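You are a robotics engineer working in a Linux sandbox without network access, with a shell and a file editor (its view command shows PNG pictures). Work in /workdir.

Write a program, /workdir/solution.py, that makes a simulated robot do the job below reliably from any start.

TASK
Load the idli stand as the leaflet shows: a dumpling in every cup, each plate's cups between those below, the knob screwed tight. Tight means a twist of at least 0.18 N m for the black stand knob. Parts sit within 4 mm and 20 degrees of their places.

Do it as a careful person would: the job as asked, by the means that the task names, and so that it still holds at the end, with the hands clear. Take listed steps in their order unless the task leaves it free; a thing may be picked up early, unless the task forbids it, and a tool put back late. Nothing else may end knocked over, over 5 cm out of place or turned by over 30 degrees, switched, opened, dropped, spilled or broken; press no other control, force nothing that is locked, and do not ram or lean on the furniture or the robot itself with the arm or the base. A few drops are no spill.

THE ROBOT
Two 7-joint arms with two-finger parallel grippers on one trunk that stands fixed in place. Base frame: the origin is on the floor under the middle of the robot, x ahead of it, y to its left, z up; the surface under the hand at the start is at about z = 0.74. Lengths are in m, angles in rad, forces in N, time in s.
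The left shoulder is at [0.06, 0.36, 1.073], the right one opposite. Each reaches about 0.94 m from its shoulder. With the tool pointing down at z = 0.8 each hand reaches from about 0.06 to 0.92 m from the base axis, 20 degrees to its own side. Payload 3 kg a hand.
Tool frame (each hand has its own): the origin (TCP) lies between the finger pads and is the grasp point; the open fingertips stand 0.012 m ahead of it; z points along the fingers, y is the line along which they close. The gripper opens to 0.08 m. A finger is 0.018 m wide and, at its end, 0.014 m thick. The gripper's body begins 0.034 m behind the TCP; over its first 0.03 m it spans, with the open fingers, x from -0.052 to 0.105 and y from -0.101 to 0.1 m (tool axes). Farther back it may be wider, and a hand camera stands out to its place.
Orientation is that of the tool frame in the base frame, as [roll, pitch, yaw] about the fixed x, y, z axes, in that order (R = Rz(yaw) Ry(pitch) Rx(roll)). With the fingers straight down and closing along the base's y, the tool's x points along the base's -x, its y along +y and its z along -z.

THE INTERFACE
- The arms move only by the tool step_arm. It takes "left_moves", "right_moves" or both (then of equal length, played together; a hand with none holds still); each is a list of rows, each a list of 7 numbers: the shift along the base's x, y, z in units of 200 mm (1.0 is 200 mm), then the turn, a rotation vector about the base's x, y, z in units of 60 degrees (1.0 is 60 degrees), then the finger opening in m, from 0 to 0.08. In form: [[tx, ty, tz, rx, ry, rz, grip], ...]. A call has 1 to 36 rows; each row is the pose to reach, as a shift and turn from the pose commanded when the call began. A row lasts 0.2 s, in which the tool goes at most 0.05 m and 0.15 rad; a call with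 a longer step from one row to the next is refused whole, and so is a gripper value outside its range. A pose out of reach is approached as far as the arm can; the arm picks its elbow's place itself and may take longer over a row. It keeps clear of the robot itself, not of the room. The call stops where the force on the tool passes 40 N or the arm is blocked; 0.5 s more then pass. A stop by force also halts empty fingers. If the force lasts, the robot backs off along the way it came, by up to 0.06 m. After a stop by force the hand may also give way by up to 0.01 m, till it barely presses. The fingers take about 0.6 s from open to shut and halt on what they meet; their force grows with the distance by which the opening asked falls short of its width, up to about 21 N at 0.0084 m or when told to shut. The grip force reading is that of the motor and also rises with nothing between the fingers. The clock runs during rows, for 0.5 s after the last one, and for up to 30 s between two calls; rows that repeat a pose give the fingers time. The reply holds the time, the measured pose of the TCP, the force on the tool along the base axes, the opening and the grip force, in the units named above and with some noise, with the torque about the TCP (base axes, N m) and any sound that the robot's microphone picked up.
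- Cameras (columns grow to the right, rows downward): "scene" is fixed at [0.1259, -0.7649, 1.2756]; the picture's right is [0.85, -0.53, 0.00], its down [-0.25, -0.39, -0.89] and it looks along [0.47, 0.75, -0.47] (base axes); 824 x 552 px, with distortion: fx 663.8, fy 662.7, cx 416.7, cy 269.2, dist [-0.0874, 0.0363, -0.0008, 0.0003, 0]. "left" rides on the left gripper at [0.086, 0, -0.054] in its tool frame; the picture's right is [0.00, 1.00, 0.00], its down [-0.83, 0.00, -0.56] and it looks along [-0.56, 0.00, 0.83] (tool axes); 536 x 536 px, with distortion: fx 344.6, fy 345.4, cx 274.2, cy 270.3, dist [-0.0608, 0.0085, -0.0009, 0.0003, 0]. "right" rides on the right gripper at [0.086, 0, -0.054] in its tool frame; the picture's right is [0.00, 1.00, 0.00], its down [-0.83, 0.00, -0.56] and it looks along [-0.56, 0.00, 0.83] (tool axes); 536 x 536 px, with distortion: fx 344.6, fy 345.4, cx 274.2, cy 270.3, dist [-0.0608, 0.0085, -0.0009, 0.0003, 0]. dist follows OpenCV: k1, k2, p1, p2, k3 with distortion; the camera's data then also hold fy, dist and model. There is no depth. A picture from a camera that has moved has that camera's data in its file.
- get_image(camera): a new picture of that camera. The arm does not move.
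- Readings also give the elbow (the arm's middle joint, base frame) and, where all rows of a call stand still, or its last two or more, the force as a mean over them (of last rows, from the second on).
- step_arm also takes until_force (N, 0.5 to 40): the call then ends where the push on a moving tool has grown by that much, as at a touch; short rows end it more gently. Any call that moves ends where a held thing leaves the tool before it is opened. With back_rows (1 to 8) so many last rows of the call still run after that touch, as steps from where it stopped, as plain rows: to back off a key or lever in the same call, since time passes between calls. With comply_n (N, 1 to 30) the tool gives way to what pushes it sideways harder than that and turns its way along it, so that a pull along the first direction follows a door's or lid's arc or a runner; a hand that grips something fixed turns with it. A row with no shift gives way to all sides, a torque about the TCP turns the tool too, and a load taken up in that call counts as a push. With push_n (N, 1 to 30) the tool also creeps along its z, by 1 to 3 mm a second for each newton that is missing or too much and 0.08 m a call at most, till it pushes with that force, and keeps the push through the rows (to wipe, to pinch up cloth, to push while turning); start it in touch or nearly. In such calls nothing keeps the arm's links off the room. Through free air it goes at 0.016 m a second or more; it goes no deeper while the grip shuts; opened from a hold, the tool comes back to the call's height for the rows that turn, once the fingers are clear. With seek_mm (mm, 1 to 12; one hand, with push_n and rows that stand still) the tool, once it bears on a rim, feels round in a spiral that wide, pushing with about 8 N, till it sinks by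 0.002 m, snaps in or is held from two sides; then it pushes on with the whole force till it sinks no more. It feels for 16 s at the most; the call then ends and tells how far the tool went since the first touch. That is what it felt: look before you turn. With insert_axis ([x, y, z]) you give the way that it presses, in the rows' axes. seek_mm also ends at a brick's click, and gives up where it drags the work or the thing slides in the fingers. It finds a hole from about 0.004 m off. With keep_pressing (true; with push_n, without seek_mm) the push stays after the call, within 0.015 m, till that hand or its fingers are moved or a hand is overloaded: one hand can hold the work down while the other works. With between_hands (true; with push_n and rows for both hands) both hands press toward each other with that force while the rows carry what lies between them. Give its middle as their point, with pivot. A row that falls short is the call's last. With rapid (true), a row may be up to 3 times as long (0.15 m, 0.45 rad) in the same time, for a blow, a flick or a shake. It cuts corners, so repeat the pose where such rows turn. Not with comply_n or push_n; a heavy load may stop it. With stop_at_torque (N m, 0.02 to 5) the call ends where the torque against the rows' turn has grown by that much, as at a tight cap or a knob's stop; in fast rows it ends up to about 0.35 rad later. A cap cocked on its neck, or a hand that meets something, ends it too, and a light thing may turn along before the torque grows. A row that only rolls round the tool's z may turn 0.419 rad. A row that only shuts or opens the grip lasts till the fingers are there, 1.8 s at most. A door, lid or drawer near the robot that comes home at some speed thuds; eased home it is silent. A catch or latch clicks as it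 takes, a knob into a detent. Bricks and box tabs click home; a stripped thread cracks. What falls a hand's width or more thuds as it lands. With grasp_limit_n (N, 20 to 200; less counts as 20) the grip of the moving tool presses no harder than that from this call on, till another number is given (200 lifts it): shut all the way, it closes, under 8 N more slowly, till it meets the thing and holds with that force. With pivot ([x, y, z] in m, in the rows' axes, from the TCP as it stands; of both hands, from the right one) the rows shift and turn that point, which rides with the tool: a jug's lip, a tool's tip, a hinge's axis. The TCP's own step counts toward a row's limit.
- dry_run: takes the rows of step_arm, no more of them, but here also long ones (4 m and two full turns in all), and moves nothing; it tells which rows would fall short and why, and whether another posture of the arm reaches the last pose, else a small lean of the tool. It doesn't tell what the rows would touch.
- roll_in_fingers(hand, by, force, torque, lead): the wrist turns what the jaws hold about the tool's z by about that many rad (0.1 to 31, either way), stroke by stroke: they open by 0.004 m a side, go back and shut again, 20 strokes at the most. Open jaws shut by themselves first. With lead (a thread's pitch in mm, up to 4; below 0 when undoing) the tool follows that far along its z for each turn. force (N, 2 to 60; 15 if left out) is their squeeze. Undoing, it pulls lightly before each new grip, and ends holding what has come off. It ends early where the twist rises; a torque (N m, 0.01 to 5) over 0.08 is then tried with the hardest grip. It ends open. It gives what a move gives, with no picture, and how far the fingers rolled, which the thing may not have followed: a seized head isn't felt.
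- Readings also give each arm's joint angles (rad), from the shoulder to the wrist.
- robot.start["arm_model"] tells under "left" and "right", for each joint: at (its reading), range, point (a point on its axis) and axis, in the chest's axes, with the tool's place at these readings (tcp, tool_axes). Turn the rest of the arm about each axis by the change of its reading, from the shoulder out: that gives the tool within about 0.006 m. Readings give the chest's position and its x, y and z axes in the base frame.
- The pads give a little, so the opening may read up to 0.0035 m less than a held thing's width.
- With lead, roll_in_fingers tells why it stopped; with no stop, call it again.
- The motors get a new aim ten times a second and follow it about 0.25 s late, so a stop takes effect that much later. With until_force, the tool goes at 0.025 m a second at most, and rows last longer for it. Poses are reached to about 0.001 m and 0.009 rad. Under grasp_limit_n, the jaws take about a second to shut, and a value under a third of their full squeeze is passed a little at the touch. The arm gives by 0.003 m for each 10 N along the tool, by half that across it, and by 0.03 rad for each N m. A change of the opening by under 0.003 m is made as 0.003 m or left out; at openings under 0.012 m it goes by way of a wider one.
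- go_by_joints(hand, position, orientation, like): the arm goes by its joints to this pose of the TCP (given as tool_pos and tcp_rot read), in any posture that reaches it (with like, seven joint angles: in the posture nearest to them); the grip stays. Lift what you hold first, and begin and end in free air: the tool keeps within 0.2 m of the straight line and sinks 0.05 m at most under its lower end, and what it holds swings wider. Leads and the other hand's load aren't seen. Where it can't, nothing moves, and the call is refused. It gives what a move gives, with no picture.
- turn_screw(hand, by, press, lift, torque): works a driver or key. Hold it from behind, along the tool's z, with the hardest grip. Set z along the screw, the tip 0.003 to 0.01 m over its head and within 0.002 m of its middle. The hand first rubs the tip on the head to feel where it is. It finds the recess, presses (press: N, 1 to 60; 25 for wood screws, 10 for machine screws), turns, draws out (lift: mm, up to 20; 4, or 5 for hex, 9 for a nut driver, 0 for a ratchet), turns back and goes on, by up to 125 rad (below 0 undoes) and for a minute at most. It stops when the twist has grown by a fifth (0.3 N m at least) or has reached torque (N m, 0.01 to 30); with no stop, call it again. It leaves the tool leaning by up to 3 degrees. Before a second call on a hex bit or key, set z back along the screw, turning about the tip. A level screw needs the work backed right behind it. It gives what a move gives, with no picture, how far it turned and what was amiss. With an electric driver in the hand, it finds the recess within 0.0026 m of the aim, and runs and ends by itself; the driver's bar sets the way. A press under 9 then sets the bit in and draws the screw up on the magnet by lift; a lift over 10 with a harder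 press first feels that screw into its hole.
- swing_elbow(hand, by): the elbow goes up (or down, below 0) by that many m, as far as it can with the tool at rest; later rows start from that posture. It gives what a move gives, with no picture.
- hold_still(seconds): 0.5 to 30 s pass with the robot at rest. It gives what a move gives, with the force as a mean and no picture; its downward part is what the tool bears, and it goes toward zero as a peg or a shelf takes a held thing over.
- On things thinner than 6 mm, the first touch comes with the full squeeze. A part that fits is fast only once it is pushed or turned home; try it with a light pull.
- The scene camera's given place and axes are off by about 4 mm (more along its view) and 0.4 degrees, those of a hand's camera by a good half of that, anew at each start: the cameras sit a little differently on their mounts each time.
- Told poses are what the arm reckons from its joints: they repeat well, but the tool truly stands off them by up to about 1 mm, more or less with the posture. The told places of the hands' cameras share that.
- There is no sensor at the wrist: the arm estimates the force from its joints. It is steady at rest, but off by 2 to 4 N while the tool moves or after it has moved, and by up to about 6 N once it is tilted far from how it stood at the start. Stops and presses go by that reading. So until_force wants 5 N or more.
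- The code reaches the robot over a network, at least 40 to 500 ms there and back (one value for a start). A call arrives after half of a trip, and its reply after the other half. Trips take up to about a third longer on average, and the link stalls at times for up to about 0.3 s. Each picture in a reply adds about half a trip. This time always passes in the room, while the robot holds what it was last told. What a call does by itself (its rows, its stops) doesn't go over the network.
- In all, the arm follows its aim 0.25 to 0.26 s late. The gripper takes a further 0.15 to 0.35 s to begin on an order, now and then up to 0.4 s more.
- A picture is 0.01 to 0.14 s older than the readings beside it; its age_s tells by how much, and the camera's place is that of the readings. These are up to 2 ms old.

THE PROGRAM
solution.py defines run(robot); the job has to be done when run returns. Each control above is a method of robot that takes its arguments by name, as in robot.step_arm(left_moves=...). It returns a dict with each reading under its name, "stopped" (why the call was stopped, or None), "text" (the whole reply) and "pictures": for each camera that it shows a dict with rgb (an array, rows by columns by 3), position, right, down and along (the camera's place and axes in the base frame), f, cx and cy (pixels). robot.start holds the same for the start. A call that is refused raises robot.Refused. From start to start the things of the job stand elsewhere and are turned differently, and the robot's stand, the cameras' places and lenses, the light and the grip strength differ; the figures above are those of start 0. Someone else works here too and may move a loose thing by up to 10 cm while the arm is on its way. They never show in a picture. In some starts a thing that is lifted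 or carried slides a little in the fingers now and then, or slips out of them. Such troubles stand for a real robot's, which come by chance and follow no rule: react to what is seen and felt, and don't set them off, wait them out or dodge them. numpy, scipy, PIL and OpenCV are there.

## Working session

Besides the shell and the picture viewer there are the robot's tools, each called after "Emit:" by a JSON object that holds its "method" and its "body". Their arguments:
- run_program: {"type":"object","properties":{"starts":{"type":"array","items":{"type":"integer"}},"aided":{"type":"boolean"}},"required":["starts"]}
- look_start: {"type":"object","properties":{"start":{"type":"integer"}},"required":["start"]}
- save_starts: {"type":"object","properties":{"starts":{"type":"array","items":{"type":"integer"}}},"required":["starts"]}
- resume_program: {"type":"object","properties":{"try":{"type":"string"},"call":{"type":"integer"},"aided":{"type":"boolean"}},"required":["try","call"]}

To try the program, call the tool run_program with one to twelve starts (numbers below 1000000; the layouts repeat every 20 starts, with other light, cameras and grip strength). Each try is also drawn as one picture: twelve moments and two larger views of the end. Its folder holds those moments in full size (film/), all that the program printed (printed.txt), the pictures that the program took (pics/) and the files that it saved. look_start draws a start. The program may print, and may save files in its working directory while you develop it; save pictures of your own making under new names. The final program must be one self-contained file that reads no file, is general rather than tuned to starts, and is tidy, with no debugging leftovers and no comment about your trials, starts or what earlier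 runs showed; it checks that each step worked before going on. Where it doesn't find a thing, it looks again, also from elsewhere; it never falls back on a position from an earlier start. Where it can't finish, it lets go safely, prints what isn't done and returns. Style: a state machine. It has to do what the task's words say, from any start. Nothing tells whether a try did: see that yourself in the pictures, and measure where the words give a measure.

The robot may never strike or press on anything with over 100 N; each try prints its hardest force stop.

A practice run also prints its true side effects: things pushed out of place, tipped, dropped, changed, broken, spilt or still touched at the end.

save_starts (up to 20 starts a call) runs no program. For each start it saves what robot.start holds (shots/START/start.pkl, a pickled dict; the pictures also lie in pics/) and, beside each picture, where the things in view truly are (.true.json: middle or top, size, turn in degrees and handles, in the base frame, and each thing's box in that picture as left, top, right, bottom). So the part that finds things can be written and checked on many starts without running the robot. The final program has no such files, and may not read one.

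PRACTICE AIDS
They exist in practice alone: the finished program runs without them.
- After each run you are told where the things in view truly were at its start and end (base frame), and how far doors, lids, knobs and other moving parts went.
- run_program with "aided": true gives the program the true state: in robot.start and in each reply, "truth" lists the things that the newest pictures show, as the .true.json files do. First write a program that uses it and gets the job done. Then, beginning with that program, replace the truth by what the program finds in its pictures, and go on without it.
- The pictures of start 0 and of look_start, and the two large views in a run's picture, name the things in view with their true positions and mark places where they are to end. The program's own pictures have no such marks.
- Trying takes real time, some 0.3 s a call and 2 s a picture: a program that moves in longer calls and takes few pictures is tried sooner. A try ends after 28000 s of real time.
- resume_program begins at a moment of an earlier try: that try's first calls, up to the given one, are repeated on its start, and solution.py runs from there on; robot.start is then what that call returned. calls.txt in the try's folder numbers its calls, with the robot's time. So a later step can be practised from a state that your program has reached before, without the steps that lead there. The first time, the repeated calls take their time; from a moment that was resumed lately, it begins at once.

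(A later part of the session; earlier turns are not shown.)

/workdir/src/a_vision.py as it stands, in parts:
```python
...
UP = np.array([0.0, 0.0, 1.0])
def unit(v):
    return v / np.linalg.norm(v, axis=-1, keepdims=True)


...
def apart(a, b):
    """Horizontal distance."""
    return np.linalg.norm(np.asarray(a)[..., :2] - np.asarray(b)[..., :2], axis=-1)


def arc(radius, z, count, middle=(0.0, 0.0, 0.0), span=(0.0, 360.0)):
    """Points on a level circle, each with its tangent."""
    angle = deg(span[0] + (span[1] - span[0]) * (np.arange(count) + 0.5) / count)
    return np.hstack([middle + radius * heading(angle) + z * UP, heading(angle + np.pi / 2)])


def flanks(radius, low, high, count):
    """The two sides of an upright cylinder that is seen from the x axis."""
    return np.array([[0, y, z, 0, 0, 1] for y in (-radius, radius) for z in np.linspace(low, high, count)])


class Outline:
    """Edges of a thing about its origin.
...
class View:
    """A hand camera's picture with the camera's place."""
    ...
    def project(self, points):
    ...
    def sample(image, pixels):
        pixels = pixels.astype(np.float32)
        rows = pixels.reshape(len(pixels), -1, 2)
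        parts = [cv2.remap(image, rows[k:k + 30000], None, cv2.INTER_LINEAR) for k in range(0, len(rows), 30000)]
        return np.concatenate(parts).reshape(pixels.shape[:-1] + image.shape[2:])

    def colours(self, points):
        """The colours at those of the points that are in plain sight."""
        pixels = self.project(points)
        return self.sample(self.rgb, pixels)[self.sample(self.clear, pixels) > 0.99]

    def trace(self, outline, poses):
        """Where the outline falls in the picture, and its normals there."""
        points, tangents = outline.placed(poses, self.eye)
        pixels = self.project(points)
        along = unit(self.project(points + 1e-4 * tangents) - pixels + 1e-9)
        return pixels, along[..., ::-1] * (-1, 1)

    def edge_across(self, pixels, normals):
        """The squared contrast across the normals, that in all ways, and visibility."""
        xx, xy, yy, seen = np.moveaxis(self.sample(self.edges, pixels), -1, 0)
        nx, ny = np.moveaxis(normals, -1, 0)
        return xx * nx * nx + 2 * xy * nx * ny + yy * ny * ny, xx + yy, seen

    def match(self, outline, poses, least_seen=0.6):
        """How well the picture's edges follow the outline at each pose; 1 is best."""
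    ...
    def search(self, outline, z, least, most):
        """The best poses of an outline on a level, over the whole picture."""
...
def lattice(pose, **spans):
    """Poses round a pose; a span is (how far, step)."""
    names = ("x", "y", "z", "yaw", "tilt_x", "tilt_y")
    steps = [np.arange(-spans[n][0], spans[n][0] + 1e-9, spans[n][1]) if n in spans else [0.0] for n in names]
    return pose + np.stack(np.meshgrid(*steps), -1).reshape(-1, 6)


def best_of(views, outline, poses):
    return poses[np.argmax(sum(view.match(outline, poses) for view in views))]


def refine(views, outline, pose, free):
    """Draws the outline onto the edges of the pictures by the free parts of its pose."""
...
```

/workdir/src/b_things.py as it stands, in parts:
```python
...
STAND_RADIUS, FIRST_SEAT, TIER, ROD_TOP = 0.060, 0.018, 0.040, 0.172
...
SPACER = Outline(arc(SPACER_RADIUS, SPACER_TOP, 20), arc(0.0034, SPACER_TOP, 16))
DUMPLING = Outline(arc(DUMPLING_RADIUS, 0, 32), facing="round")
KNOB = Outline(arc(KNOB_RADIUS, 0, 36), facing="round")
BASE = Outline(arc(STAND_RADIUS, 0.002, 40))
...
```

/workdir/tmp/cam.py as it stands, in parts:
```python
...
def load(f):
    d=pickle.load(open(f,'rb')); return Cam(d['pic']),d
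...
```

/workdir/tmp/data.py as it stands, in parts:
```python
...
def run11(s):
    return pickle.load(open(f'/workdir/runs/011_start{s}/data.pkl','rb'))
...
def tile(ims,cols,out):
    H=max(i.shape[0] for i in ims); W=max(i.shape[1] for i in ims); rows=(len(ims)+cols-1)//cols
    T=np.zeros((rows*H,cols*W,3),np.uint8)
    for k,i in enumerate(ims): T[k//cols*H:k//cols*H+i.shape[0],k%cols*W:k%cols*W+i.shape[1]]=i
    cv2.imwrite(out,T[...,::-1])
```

```bash
cd /workdir/tmp; cat >> data.py <<'E'
def views11(s,tags=None):
    from a_vision import View
    M=pickle.load(open('/workdir/tmp/mounts.pkl','rb')); out=[]
    for d in run11(s):
        if tags and d['tag'] not in tags: continue
        v=View(d['pic'],d['pos'],d['rot'],0.08,M[s,d['side']][0]); v.d=d; v.table=M[s,d['side']][1]; out.append(v)
    return out
def truth11(s):
    T={}
    for d in run11(s)[5:]:
        for t in d['truth']: T[t['name'],tuple(t['centre'])]=t
    return list(T.values())
E
cat > t5.py <<'E'
from data import *
from b_things import *
SH=Outline(flanks(0.003,0.06,0.168,20),facing='upright')
ims=[]
for s in (1,3,6,9,12,15):
    st=[t for t in truth11(s) if 'stand' in t['name']][0]['centre']
    for v in views11(s,['rod']):
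        p=np.array([st[0],st[1],v.table,0,0,0])
        # joint base ring
        b=refine([v],BASE,best_of([v],BASE,lattice(p,x=(.003,.0005),y=(.003,.0005))),[0,1])
        side=unit(np.cross(UP,v.eye-b[:3])); tip=b[:3]+[0,0,0.172]; sight=unit(v.eye-tip); up=np.cross(sight,side)
        g=np.arange(-0.008,0.008,0.00006); h=np.arange(0.008,-0.018,-0.00006)
        P=tip+g[None,:,None]*side+h[:,None,None]*up
        im=v.sample(v.d['pic']['rgb'],v.project(P)).copy()
        for r,z in((0.003,0.171),(0.002,0.172),(0.003,0.158)):
            Q=b[:3]+arc(r,z,24)[:,:3]; 
            ray=Q-v.eye; Q=v.eye+ray*((tip-v.eye)@sight/(ray@sight))[:,None]
            for q in Q-tip: cv2.circle(im,(int((q@side+0.008)/0.00006),int((0.008-q@up)/0.00006)),1,(255,0,0),-1)
        cv2.putText(im,f"{s}{v.d['side'][0]} {np.degrees(np.arccos(sight[2])):.0f}",(3,15),0,0.5,(255,255,0),1)
        ims.append(im)
        def prof(z,rs):
            out=np.array([(lambda a,t,s:(np.sqrt(np.maximum(a,0))*s).sum()/s.sum())(*v.edge_across(*v.trace(Outline(arc(r,z,60)),b))) for r in rs]); k=[i for i in range(1,len(rs)-1) if out[i]>out[i-1] and out[i]>=out[i+1] and out[i]>0.012]
            return [(round(float(rs[i]*1000),1),round(float(out[i]),3)) for i in k]
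        print(s,v.d['side'],((b[:2]-st[:2])*1e3).round(1),v.match(BASE,b).round(2),prof(0.002,np.arange(0.045,0.064,0.0001)),prof(0.022,np.arange(0.004,0.018,0.0001)))
tile(ims[::2]+ims[1::4],6,'m.png')
E
python t5.py
```

```text
1 left [-1.3 -0.6] [0.83] [(50.8, 0.033), (59.9, 0.11)] [(8.8, 0.092), (12.3, 0.069), (17.7, 0.017)]
1 left [-1.2 -0.9] [0.81] [(50.8, 0.032), (60.0, 0.111)] [(9.1, 0.09), (12.4, 0.067), (17.7, 0.017)]
1 right [-1.   1.9] [0.83] [(50.6, 0.023), (60.3, 0.084)] [(11.5, 0.065)]
1 right [-0.9  2. ] [0.8] [(50.7, 0.023), (60.3, 0.084)] [(11.5, 0.064)]
3 left [-1.2  0.3] [0.77] [(50.6, 0.017), (60.0, 0.078)] [(9.1, 0.061), (11.9, 0.039), (16.8, 0.026), (17.3, 0.026)]
3 left [-1.   0.5] [0.73] [(50.7, 0.021), (60.0, 0.07)] [(9.2, 0.074), (12.9, 0.048), (13.4, 0.048), (16.3, 0.029), (17.5, 0.031)]
3 right [-1.1 -0.3] [0.8] [(50.7, 0.023), (55.7, 0.012), (59.9, 0.096)] [(9.1, 0.071), (14.1, 0.057)]
3 right [-1.2  0.5] [0.68] [(51.0, 0.033), (54.7, 0.016), (55.5, 0.016), (56.4, 0.016), (60.0, 0.075)] [(6.6, 0.02), (8.8, 0.102), (11.7, 0.099)]
6 left [-1.9 -0.8] [0.73] [(50.6, 0.026), (59.8, 0.112)] [(9.3, 0.074), (12.0, 0.049), (15.1, 0.034), (15.3, 0.034), (17.8, 0.025)]
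6 left [-1.8 -0.5] [0.74] [(50.8, 0.026), (59.8, 0.112)] [(9.3, 0.075), (10.9, 0.047), (11.6, 0.05), (11.8, 0.05), (14.6, 0.035), (15.0, 0.036), (15.3, 0.035)]
6 right [-1.3 -0. ] [0.79] [(50.7, 0.029), (59.9, 0.103)] [(9.2, 0.065), (13.7, 0.061), (17.0, 0.029)]
6 right [-0.7  0.8] [0.72] [(51.2, 0.035), (54.8, 0.018), (56.4, 0.017), (60.0, 0.075)] [(9.0, 0.14), (11.8, 0.094)]
9 left [-0.2 -0.6] [0.83] [(50.7, 0.028), (59.8, 0.111)] [(9.1, 0.088), (11.8, 0.052), (12.1, 0.052), (14.3, 0.036), (14.7, 0.036)]
9 left [-0.2 -0.8] [0.83] [(50.7, 0.029), (59.8, 0.11)] [(9.3, 0.084), (12.1, 0.056), (14.2, 0.032), (14.8, 0.033), (15.0, 0.033), (16.5, 0.029)]
9 right [0.5 0.8] [0.82] [(50.7, 0.034), (60.1, 0.115)] [(9.0, 0.048), (9.9, 0.051), (11.0, 0.055), (12.7, 0.044), (15.4, 0.031)]
9 right [0.5 0.6] [0.81] [(50.7, 0.034), (60.2, 0.116), (63.6, 0.018), (63.8, 0.018)] [(8.8, 0.053), (10.8, 0.056), (11.1, 0.056), (12.8, 0.044), (15.5, 0.03), (15.9, 0.029)]
12 left [-1.1  0.9] [0.8] [(50.7, 0.024), (60.0, 0.097)] [(9.4, 0.068), (11.2, 0.047), (12.4, 0.053), (17.4, 0.026)]
12 left [0.5 2.7] [0.77] [(51.2, 0.032), (55.3, 0.016), (55.8, 0.016), (56.7, 0.017), (60.0, 0.07), (63.6, 0.02)] [(8.9, 0.121), (10.4, 0.074), (11.7, 0.088), (11.9, 0.088)]
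12 right [-2.1  0.4] [0.81] [(50.9, 0.027), (60.1, 0.108)] [(9.3, 0.073), (12.4, 0.056), (12.6, 0.056)]
12 right [-1.   1.6] [0.81] [(51.2, 0.034), (55.4, 0.017), (55.8, 0.017), (60.0, 0.078), (63.0, 0.02), (63.6, 0.02)] [(8.9, 0.134), (12.0, 0.09)]
15 left [-0.9 -1.4] [0.68] [(50.7, 0.026), (59.9, 0.066), (62.9, 0.027)] [(8.9, 0.064), (13.4, 0.062)]
15 left [-0.8 -1.7] [0.71] [(50.7, 0.024), (60.0, 0.063)] [(8.8, 0.066), (13.4, 0.064)]
15 right [ 1.  -0.3] [0.82] [(50.7, 0.025), (60.0, 0.088)] [(9.1, 0.037), (10.5, 0.045), (11.9, 0.04), (13.7, 0.05), (16.0, 0.033), (17.8, 0.037)]
15 right [ 1.  -0.2] [0.81] [(50.8, 0.026), (60.0, 0.088)] [(8.8, 0.04), (11.3, 0.047), (13.7, 0.048)]
```

View /workdir/tmp/m.png

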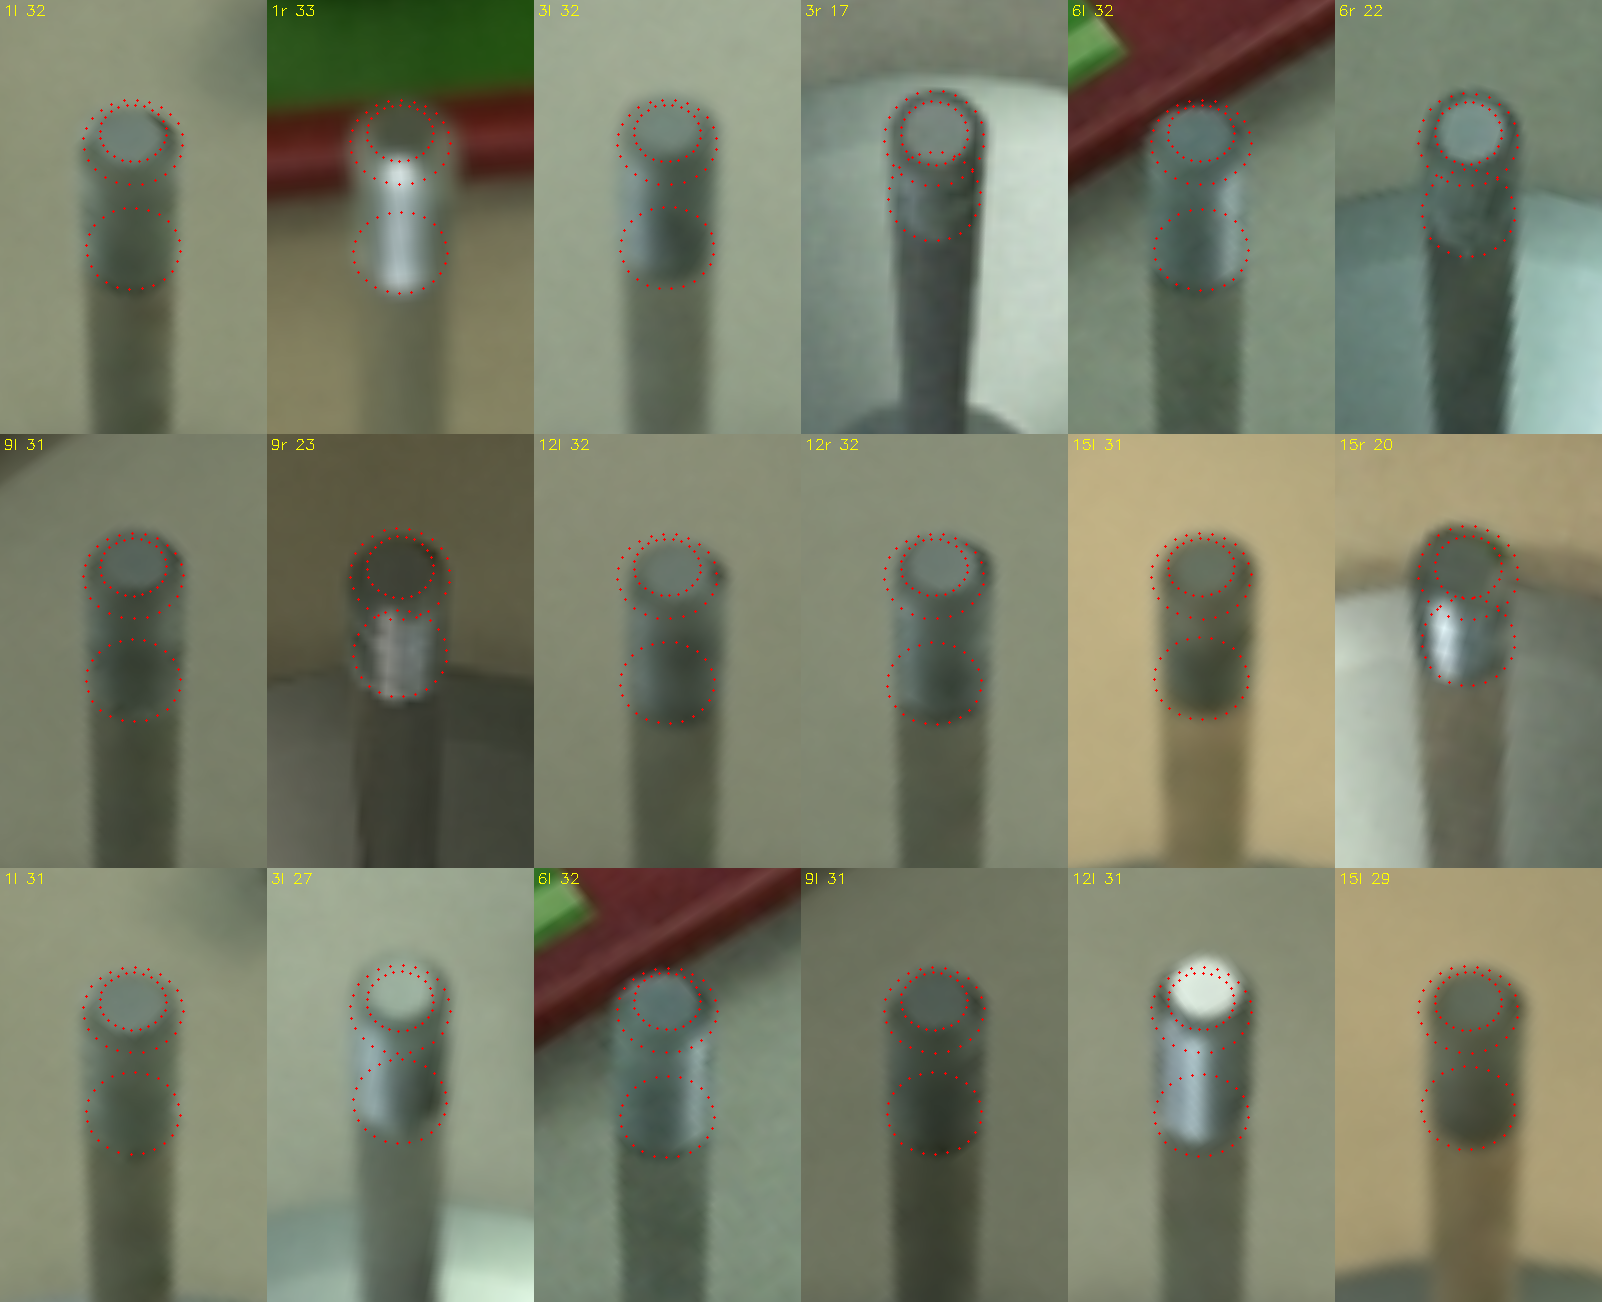

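```bash
cd /workdir; cat >> src/b_things.py <<'E'


SHAFT = flanks(0.003, ROD_TOP - 0.05, ROD_TOP - 0.002, 14)
ROD = Outline(SHAFT, arc(0.0021, ROD_TOP, 12), arc(0.003, ROD_TOP - 0.001, 8, span=(90, 270)),
              arc(0.003, ROD_TOP - 0.014, 8, span=(-70, 70)), facing="upright")
LONG_ROD = Outline(flanks(0.003, 0.04, ROD_TOP - 0.002, 14), facing="upright")
E
cd tmp; cat > t6.py <<'E'
from data import *
from b_things import *
import time
for s in (1,3,6,9,12,15):
    st=[t for t in truth11(s) if 'stand' in t['name']][0]['centre']
    for v in views11(s,['rod']):
        p=np.array([st[0],st[1],v.table,0,0,0]); t=time.time()
        b=refine([v],BASE,best_of([v],BASE,lattice(p,x=(.003,.0005),y=(.003,.0005))),[0,1])
        L=lattice(p,x=(.06,.0005),y=(.06,.0005)); sc=v.match(ROD,L); q=L[sc.argmax()]
        far=sc[apart(L,q)>0.0015].max(); far2=sc[apart(L,q)>0.03].max()
        r=refine([v],ROD,q,[0,1])
        print(s,v.d['side'],((b[:2]-st[:2])*1e3).round(1),((q[:2]-st[:2])*1e3).round(1),((r[:2]-st[:2])*1e3).round(1),v.match(ROD,r).round(2),sc.max().round(2),far.round(2),far2.round(2),round(time.time()-t,1))
E
python t6.py
cat > t7.py <<'E'
from data import *
from b_things import *
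def allviews():
    for s in (1,3,6,9,12,15):
        T=truth11(s)
        for v in views11(s): v.T=T; v.s=s; yield v
def colour(v,P):
    c=v.colours(P); return np.median(c,0) if len(c) else np.zeros(3)
R={k:[] for k in('dumpling','spacer','knob','stand')}
for v in allviews():
    for name,O,z,least in(('dumpling',DUMPLING,0.021,0.45),('spacer',SPACER,0.002,0.4),('knob',KNOB,0.022,0.4),('stand',BASE,0,0.4)):
        for p in v.search(O,v.table+z,least,25):
            p=refine([v],O,best_of([v],O,lattice(p,x=(.002,.0005),y=(.002,.0005))),[0,1])
            near=min(v.T,key=lambda t:apart(t['centre'],p)); 
            zz={'spacer':0.02}.get(name,0)
            inner=colour(v,p[:3]+arc({'spacer':0.001,'stand':0.04}.get(name,0.009),zz,12)[:,:3]); outer=colour(v,p[:3]+arc({'spacer':0.0063,'stand':0.07}.get(name,0.026),zz,16)[:,:3])
            u=v.project(p[:3]+[0,0,zz]); w=int(v.lens[0,0]*{'stand':0.08}.get(name,0.03)/np.linalg.norm(v.eye-p[:3]))
            crop=cv2.resize(cv2.getRectSubPix(v.d['pic']['rgb'],(2*w,2*w),tuple(map(float,u))),(64,64))
            R[name].append(dict(s=v.s,tag=v.d['tag'],p=p,score=v.match(O,p)[0],near=near['name'],dist=apart(near['centre'],p),err=p[:2]-near['centre'][:2],inner=inner,outer=outer,crop=crop,plate=min([apart(t['centre'],p) for t in v.T if 'plate' in t['name']]),table=np.median(v.rgb,(0,1))))
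pickle.dump(R,open('R.pkl','wb'))
E
time python t7.py
```

```text
1 left [-1.3 -0.6] [-1.  -0.5] [-1.  -0.6] [0.77] 0.78 0.61 0.45 0.5
1 left [-1.2 -0.9] [-1. -1.] [-1.  -0.9] [0.72] 0.72 0.57 0.47 0.7
1 right [-1.   1.9] [-1.  2.] [-0.8  2.2] [0.58] 0.58 0.58 0.58 0.5
1 right [-0.9  2. ] [-33.5 -57.5] [-33.2 -58. ] [0.58] 0.58 0.56 0.56 0.5
3 left [-1.2  0.3] [-1.5  0. ] [-1.7 -0. ] [0.7] 0.7 0.54 0.41 0.5
3 left [-1.   0.5] [-2.  0.] [-2.   0.3] [0.68] 0.67 0.58 0.58 0.5
3 right [-1.1 -0.3] [-1.5 -0.5] [-1.4 -0.2] [0.81] 0.82 0.62 0.24 0.5
3 right [-1.2  0.5] [-2.  1.] [-1.7  0.9] [0.78] 0.77 0.59 0.34 0.5
6 left [-1.9 -0.8] [-1.  -0.5] [-1.4 -0.7] [0.63] 0.62 0.55 0.34 0.4
6 left [-1.8 -0.5] [-1.5 -0.5] [-1.3 -0.5] [0.64] 0.63 0.54 0.36 0.5
6 right [-1.3 -0. ] [-1.5  0. ] [-1.2  0.1] [0.8] 0.8 0.59 0.53 0.5
6 right [-0.7  0.8] [-1.5  1.5] [-1.4  1. ] [0.78] 0.79 0.6 0.38 0.4
9 left [-0.2 -0.6] [-0.5 -1. ] [-0.6 -1. ] [0.76] 0.76 0.61 0.38 0.5
9 left [-0.2 -0.8] [-0.5 -0.5] [-0.3 -0.7] [0.76] 0.77 0.59 0.4 0.6
9 right [0.5 0.8] [0.  0.5] [0.3 0.5] [0.74] 0.73 0.57 0.57 0.5
9 right [0.5 0.6] [0.  0.5] [0.2 0.4] [0.74] 0.73 0.56 0.56 0.5
12 left [-1.1  0.9] [-1.   1.5] [-1.2  1.5] [0.75] 0.76 0.63 0.45 0.4
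12 left [0.5 2.7] [-0.5  3. ] [-0.1  3.3] [0.8] 0.8 0.59 0.4 0.4
12 right [-2.1  0.4] [-2.5  0.5] [-2.6  0.6] [0.75] 0.75 0.59 0.53 0.4
12 right [-1.   1.6] [-2.  2.] [-2.   2.3] [0.85] 0.84 0.6 0.44 0.4
15 left [-0.9 -1.4] [-1.  -1.5] [-1.2 -1.3] [0.79] 0.79 0.54 0.54 0.5
15 left [-0.8 -1.7] [-1.  -1.5] [-1.1 -1.5] [0.77] 0.77 0.53 0.53 0.5
15 right [ 1.  -0.3] [ 0.5 -0.5] [ 0.4 -0.1] [0.7] 0.7 0.62 0.47 0.5
15 right [ 1.  -0.2] [ 0.  -0.5] [ 0.4 -0.2] [0.71] 0.72 0.61 0.44 0.5
real	5m36.368s
user	4m57.676s
sys	0m34.966s
```

```bash
cd /workdir/tmp; cat > t8.py <<'E'
from data import *
R=pickle.load(open('R.pkl','rb'))
ims=[]
for name,key in(('dumpling','dumpl'),('spacer','spacer'),('knob','knob'),('stand','idli stand')):
    L=R[name]
    true=[r for r in L if key in r['near'] and r['dist']<0.006]
    false=[r for r in L if not(key in r['near'] and r['dist']<0.006) and (r['plate']>0.08 or name=='stand') and 0.25<r['p'][0]<0.75]
    if true: print(name,len(true),np.percentile([r['score'] for r in true],[0,2,10,50]).round(2),'err',np.percentile([r['dist']*1e3 for r in true],[50,90,100]).round(1),len(false))
    A=sorted(true,key=lambda r:r['score'])[:24]; B=sorted(false,key=lambda r:-r['score'])[:72 if name!='knob' else 96]
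    for grp in (A,B):
        for r in grp:
            im=r['crop'].copy(); cv2.putText(im,f"{r['score']:.2f}",(1,10),0,0.35,(0,255,255) if grp is A else (255,255,0),1); ims.append(im)
        while len(ims)%24: ims.append(np.zeros((64,64,3),np.uint8))
tile(ims,24,'m.png')
E
python t8.py
```

```text
dumpling 480 [0.45 0.54 0.73 0.96] err [1.3 2.4 6. ] 755
spacer 192 [0.23 0.46 0.81 0.97] err [3.  4.3 5.9] 655
stand 56 [0.51 0.6  0.68 0.8 ] err [1.5 2.5 4.4] 1013
```

View /workdir/tmp/m.png

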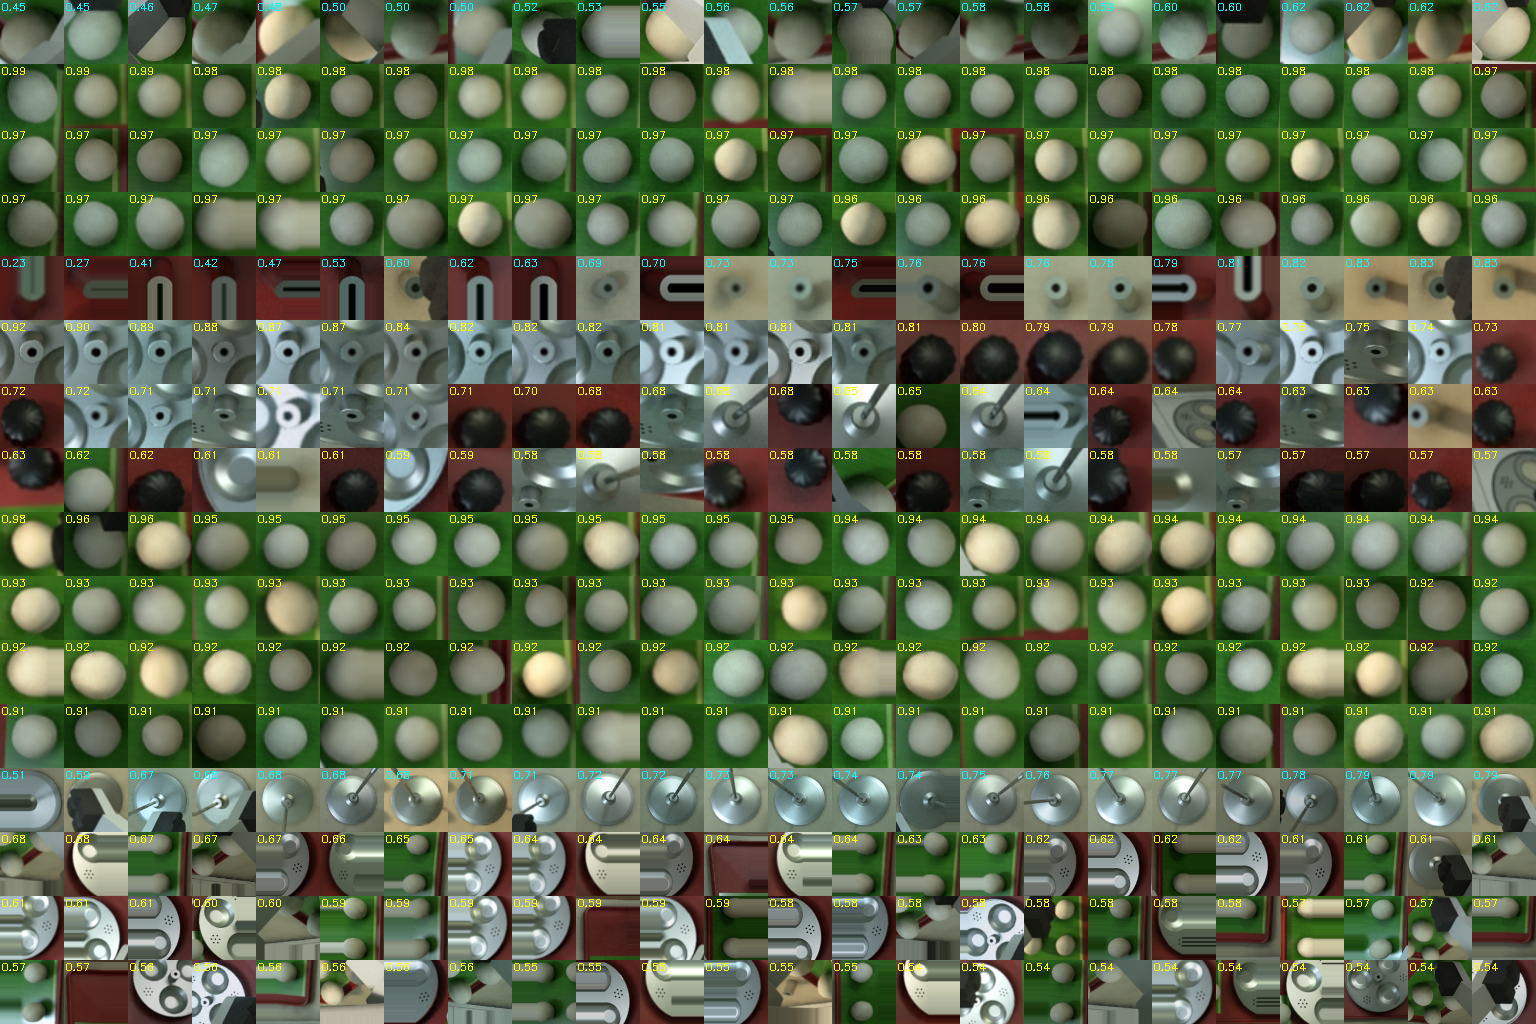

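```bash
cd /workdir/tmp; cat > t9.py <<'E'
from data import *
from b_things import *
BORE=Outline(arc(0.0034,0.0,16))
def prof(V,p,rs):
    out=0
    for v in V:
        out=out+np.array([(lambda a,t,s:(np.sqrt(np.maximum(a,0))*s).sum()/max(s.sum(),1))(*v.edge_across(*v.trace(Outline(arc(r,0,40)),p))) for r in rs])/len(V)
    k=[i for i in range(1,len(rs)-1) if out[i]>out[i-1] and out[i]>=out[i+1] and out[i]>0.02]
    return [(round(float(rs[i]*1000),1),round(float(out[i]),3)) for i in k]
for s in (3,6,9,12):
    for side in('left','right'):
        V=[v for v in views11(s,['calib','survey']) if v.d['side']==side]
        for name,h in(('spacer',0.02),('plate',0.024)):
            t=min([t for t in truth11(s) if name in t['name']],key=lambda t:apart(t['centre'],V[5].eye))
            p=np.array([*t['centre'][:2],t['foot_top_z'][0]+h,0,0,0])
            W=[v for v in V if v.match(BORE,p) is not None and len(v.colours(p[:3]+arc(0.01,0,8)[:,:3]))==8]
            q=best_of(W,BORE,lattice(p,x=(.003,.0005),y=(.003,.0005),z=(.012,.001))); q=refine(W,BORE,q,[0,1,2])
            print(s,side,name,len(W),((q-p)[:3]*1e3).round(1),round((V[0].table-0.74)*1e3,1),prof([v for v in W if v.eye[2]<0.95],q,np.arange(0.002,0.012,0.0001)))
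E
python t9.py
```

```text
3 left spacer 6 [-0.7  0.1  1.5] -0.3 [(3.4, 0.31), (9.1, 0.217)]
3 left plate 9 [-0.8  0.4  0.6] -0.3 [(3.3, 0.268), (9.5, 0.064)]
3 right spacer 6 [-1.  -0.1  1.9] -0.5 [(3.5, 0.359), (9.1, 0.294)]
3 right plate 9 [-1.5 -0.4  0.4] -0.5 [(3.5, 0.323), (9.4, 0.108)]
6 left spacer 8 [-1.7 -0.3  1.3] -0.5 [(3.6, 0.321), (9.0, 0.237)]
6 left plate 9 [-1.3 -0.1  0.3] -0.5 [(3.5, 0.36), (9.1, 0.094)]
6 right spacer 6 [-0.1  0.3  1.9] -0.5 [(3.6, 0.444), (9.1, 0.423)]
6 right plate 9 [-0.6  0.1  0.7] -0.5 [(3.5, 0.338), (9.3, 0.096)]
9 left spacer 8 [ 0.5 -0.4  1.4] -0.3 [(3.5, 0.323), (9.0, 0.226)]
9 left plate 9 [1.  0.3 0.6] -0.3 [(3.5, 0.322), (9.4, 0.087)]
9 right spacer 6 [ 0.4 -0.   1.6] -0.3 [(3.6, 0.397), (9.1, 0.325)]
9 right plate 9 [ 1.  -0.1  0.2] -0.3 [(3.5, 0.359), (9.4, 0.106)]
12 left spacer 4 [-1.2  1.3  2.5] 0.2 [(3.5, 0.322), (9.1, 0.219)]
12 left plate 9 [-0.   0.7  1.3] 0.2 [(3.4, 0.264), (9.2, 0.072)]
12 right spacer 5 [0.8 0.6 1.2] -1.0 [(3.5, 0.382), (9.1, 0.389)]
12 right plate 9 [0.2 1.1 0.1] -1.0 [(3.5, 0.322), (9.5, 0.096)]
```

```bash
cd /workdir/tmp; cat > t10.py <<'E'
from data import *
from b_things import *
V=[v for v in views11(3) if v.d['side']=='left']
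# the tray's inner (stand side) rim and near rim, rectified at several heights from two views
ims=[]
for z in (0.742,0.746,0.750,0.754,0.758,0.762):
    row=[]
    for v in (V[0],V[3],V[4],V[5],V[8]):
        g=np.arange(0.28,0.34,0.0002); h=np.arange(0.36,0.37,0.0002)
        P=np.stack([*np.meshgrid(g,h),np.full((len(h),len(g)),z)],-1)
        row.append(v.sample(v.d['pic']['rgb'],v.project(P)))
    for v in (V[1],):
        g=np.arange(0.28,0.34,0.0002); h=np.arange(0.30,0.31,0.0002)
        P=np.stack([*np.meshgrid(g,h),np.full((len(h),len(g)),z)],-1)
    im=np.vstack(row).copy(); cv2.putText(im,str(z),(3,12),0,0.5,(255,255,0),1); ims.append(np.clip(im*1.5,0,255).astype(np.uint8))
print([v.eye.round(3) for v in (V[0],V[3],V[4],V[5],V[8])])
tile(ims,3,'m.png')
E
python t10.py; cd ..; python - <<'E'
import pickle,cv2,numpy as np
ims=[pickle.load(open(f'runs/{f}.pkl','rb'))['pic']['rgb'][::-1,::-1,::-1] for f in ['004_start0/side_plate','004_start0/side_stand','004_start0/side_hand']]
cv2.imwrite('tmp/m2.png',np.hstack(ims))
E
```

```text
[array([0.46 , 0.149, 1.142]), array([0.459, 0.399, 1.141]), array([0.402, 0.367, 1.038]), array([0.403, 0.369, 0.928]), array([0.311, 0.401, 0.9  ])]
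```

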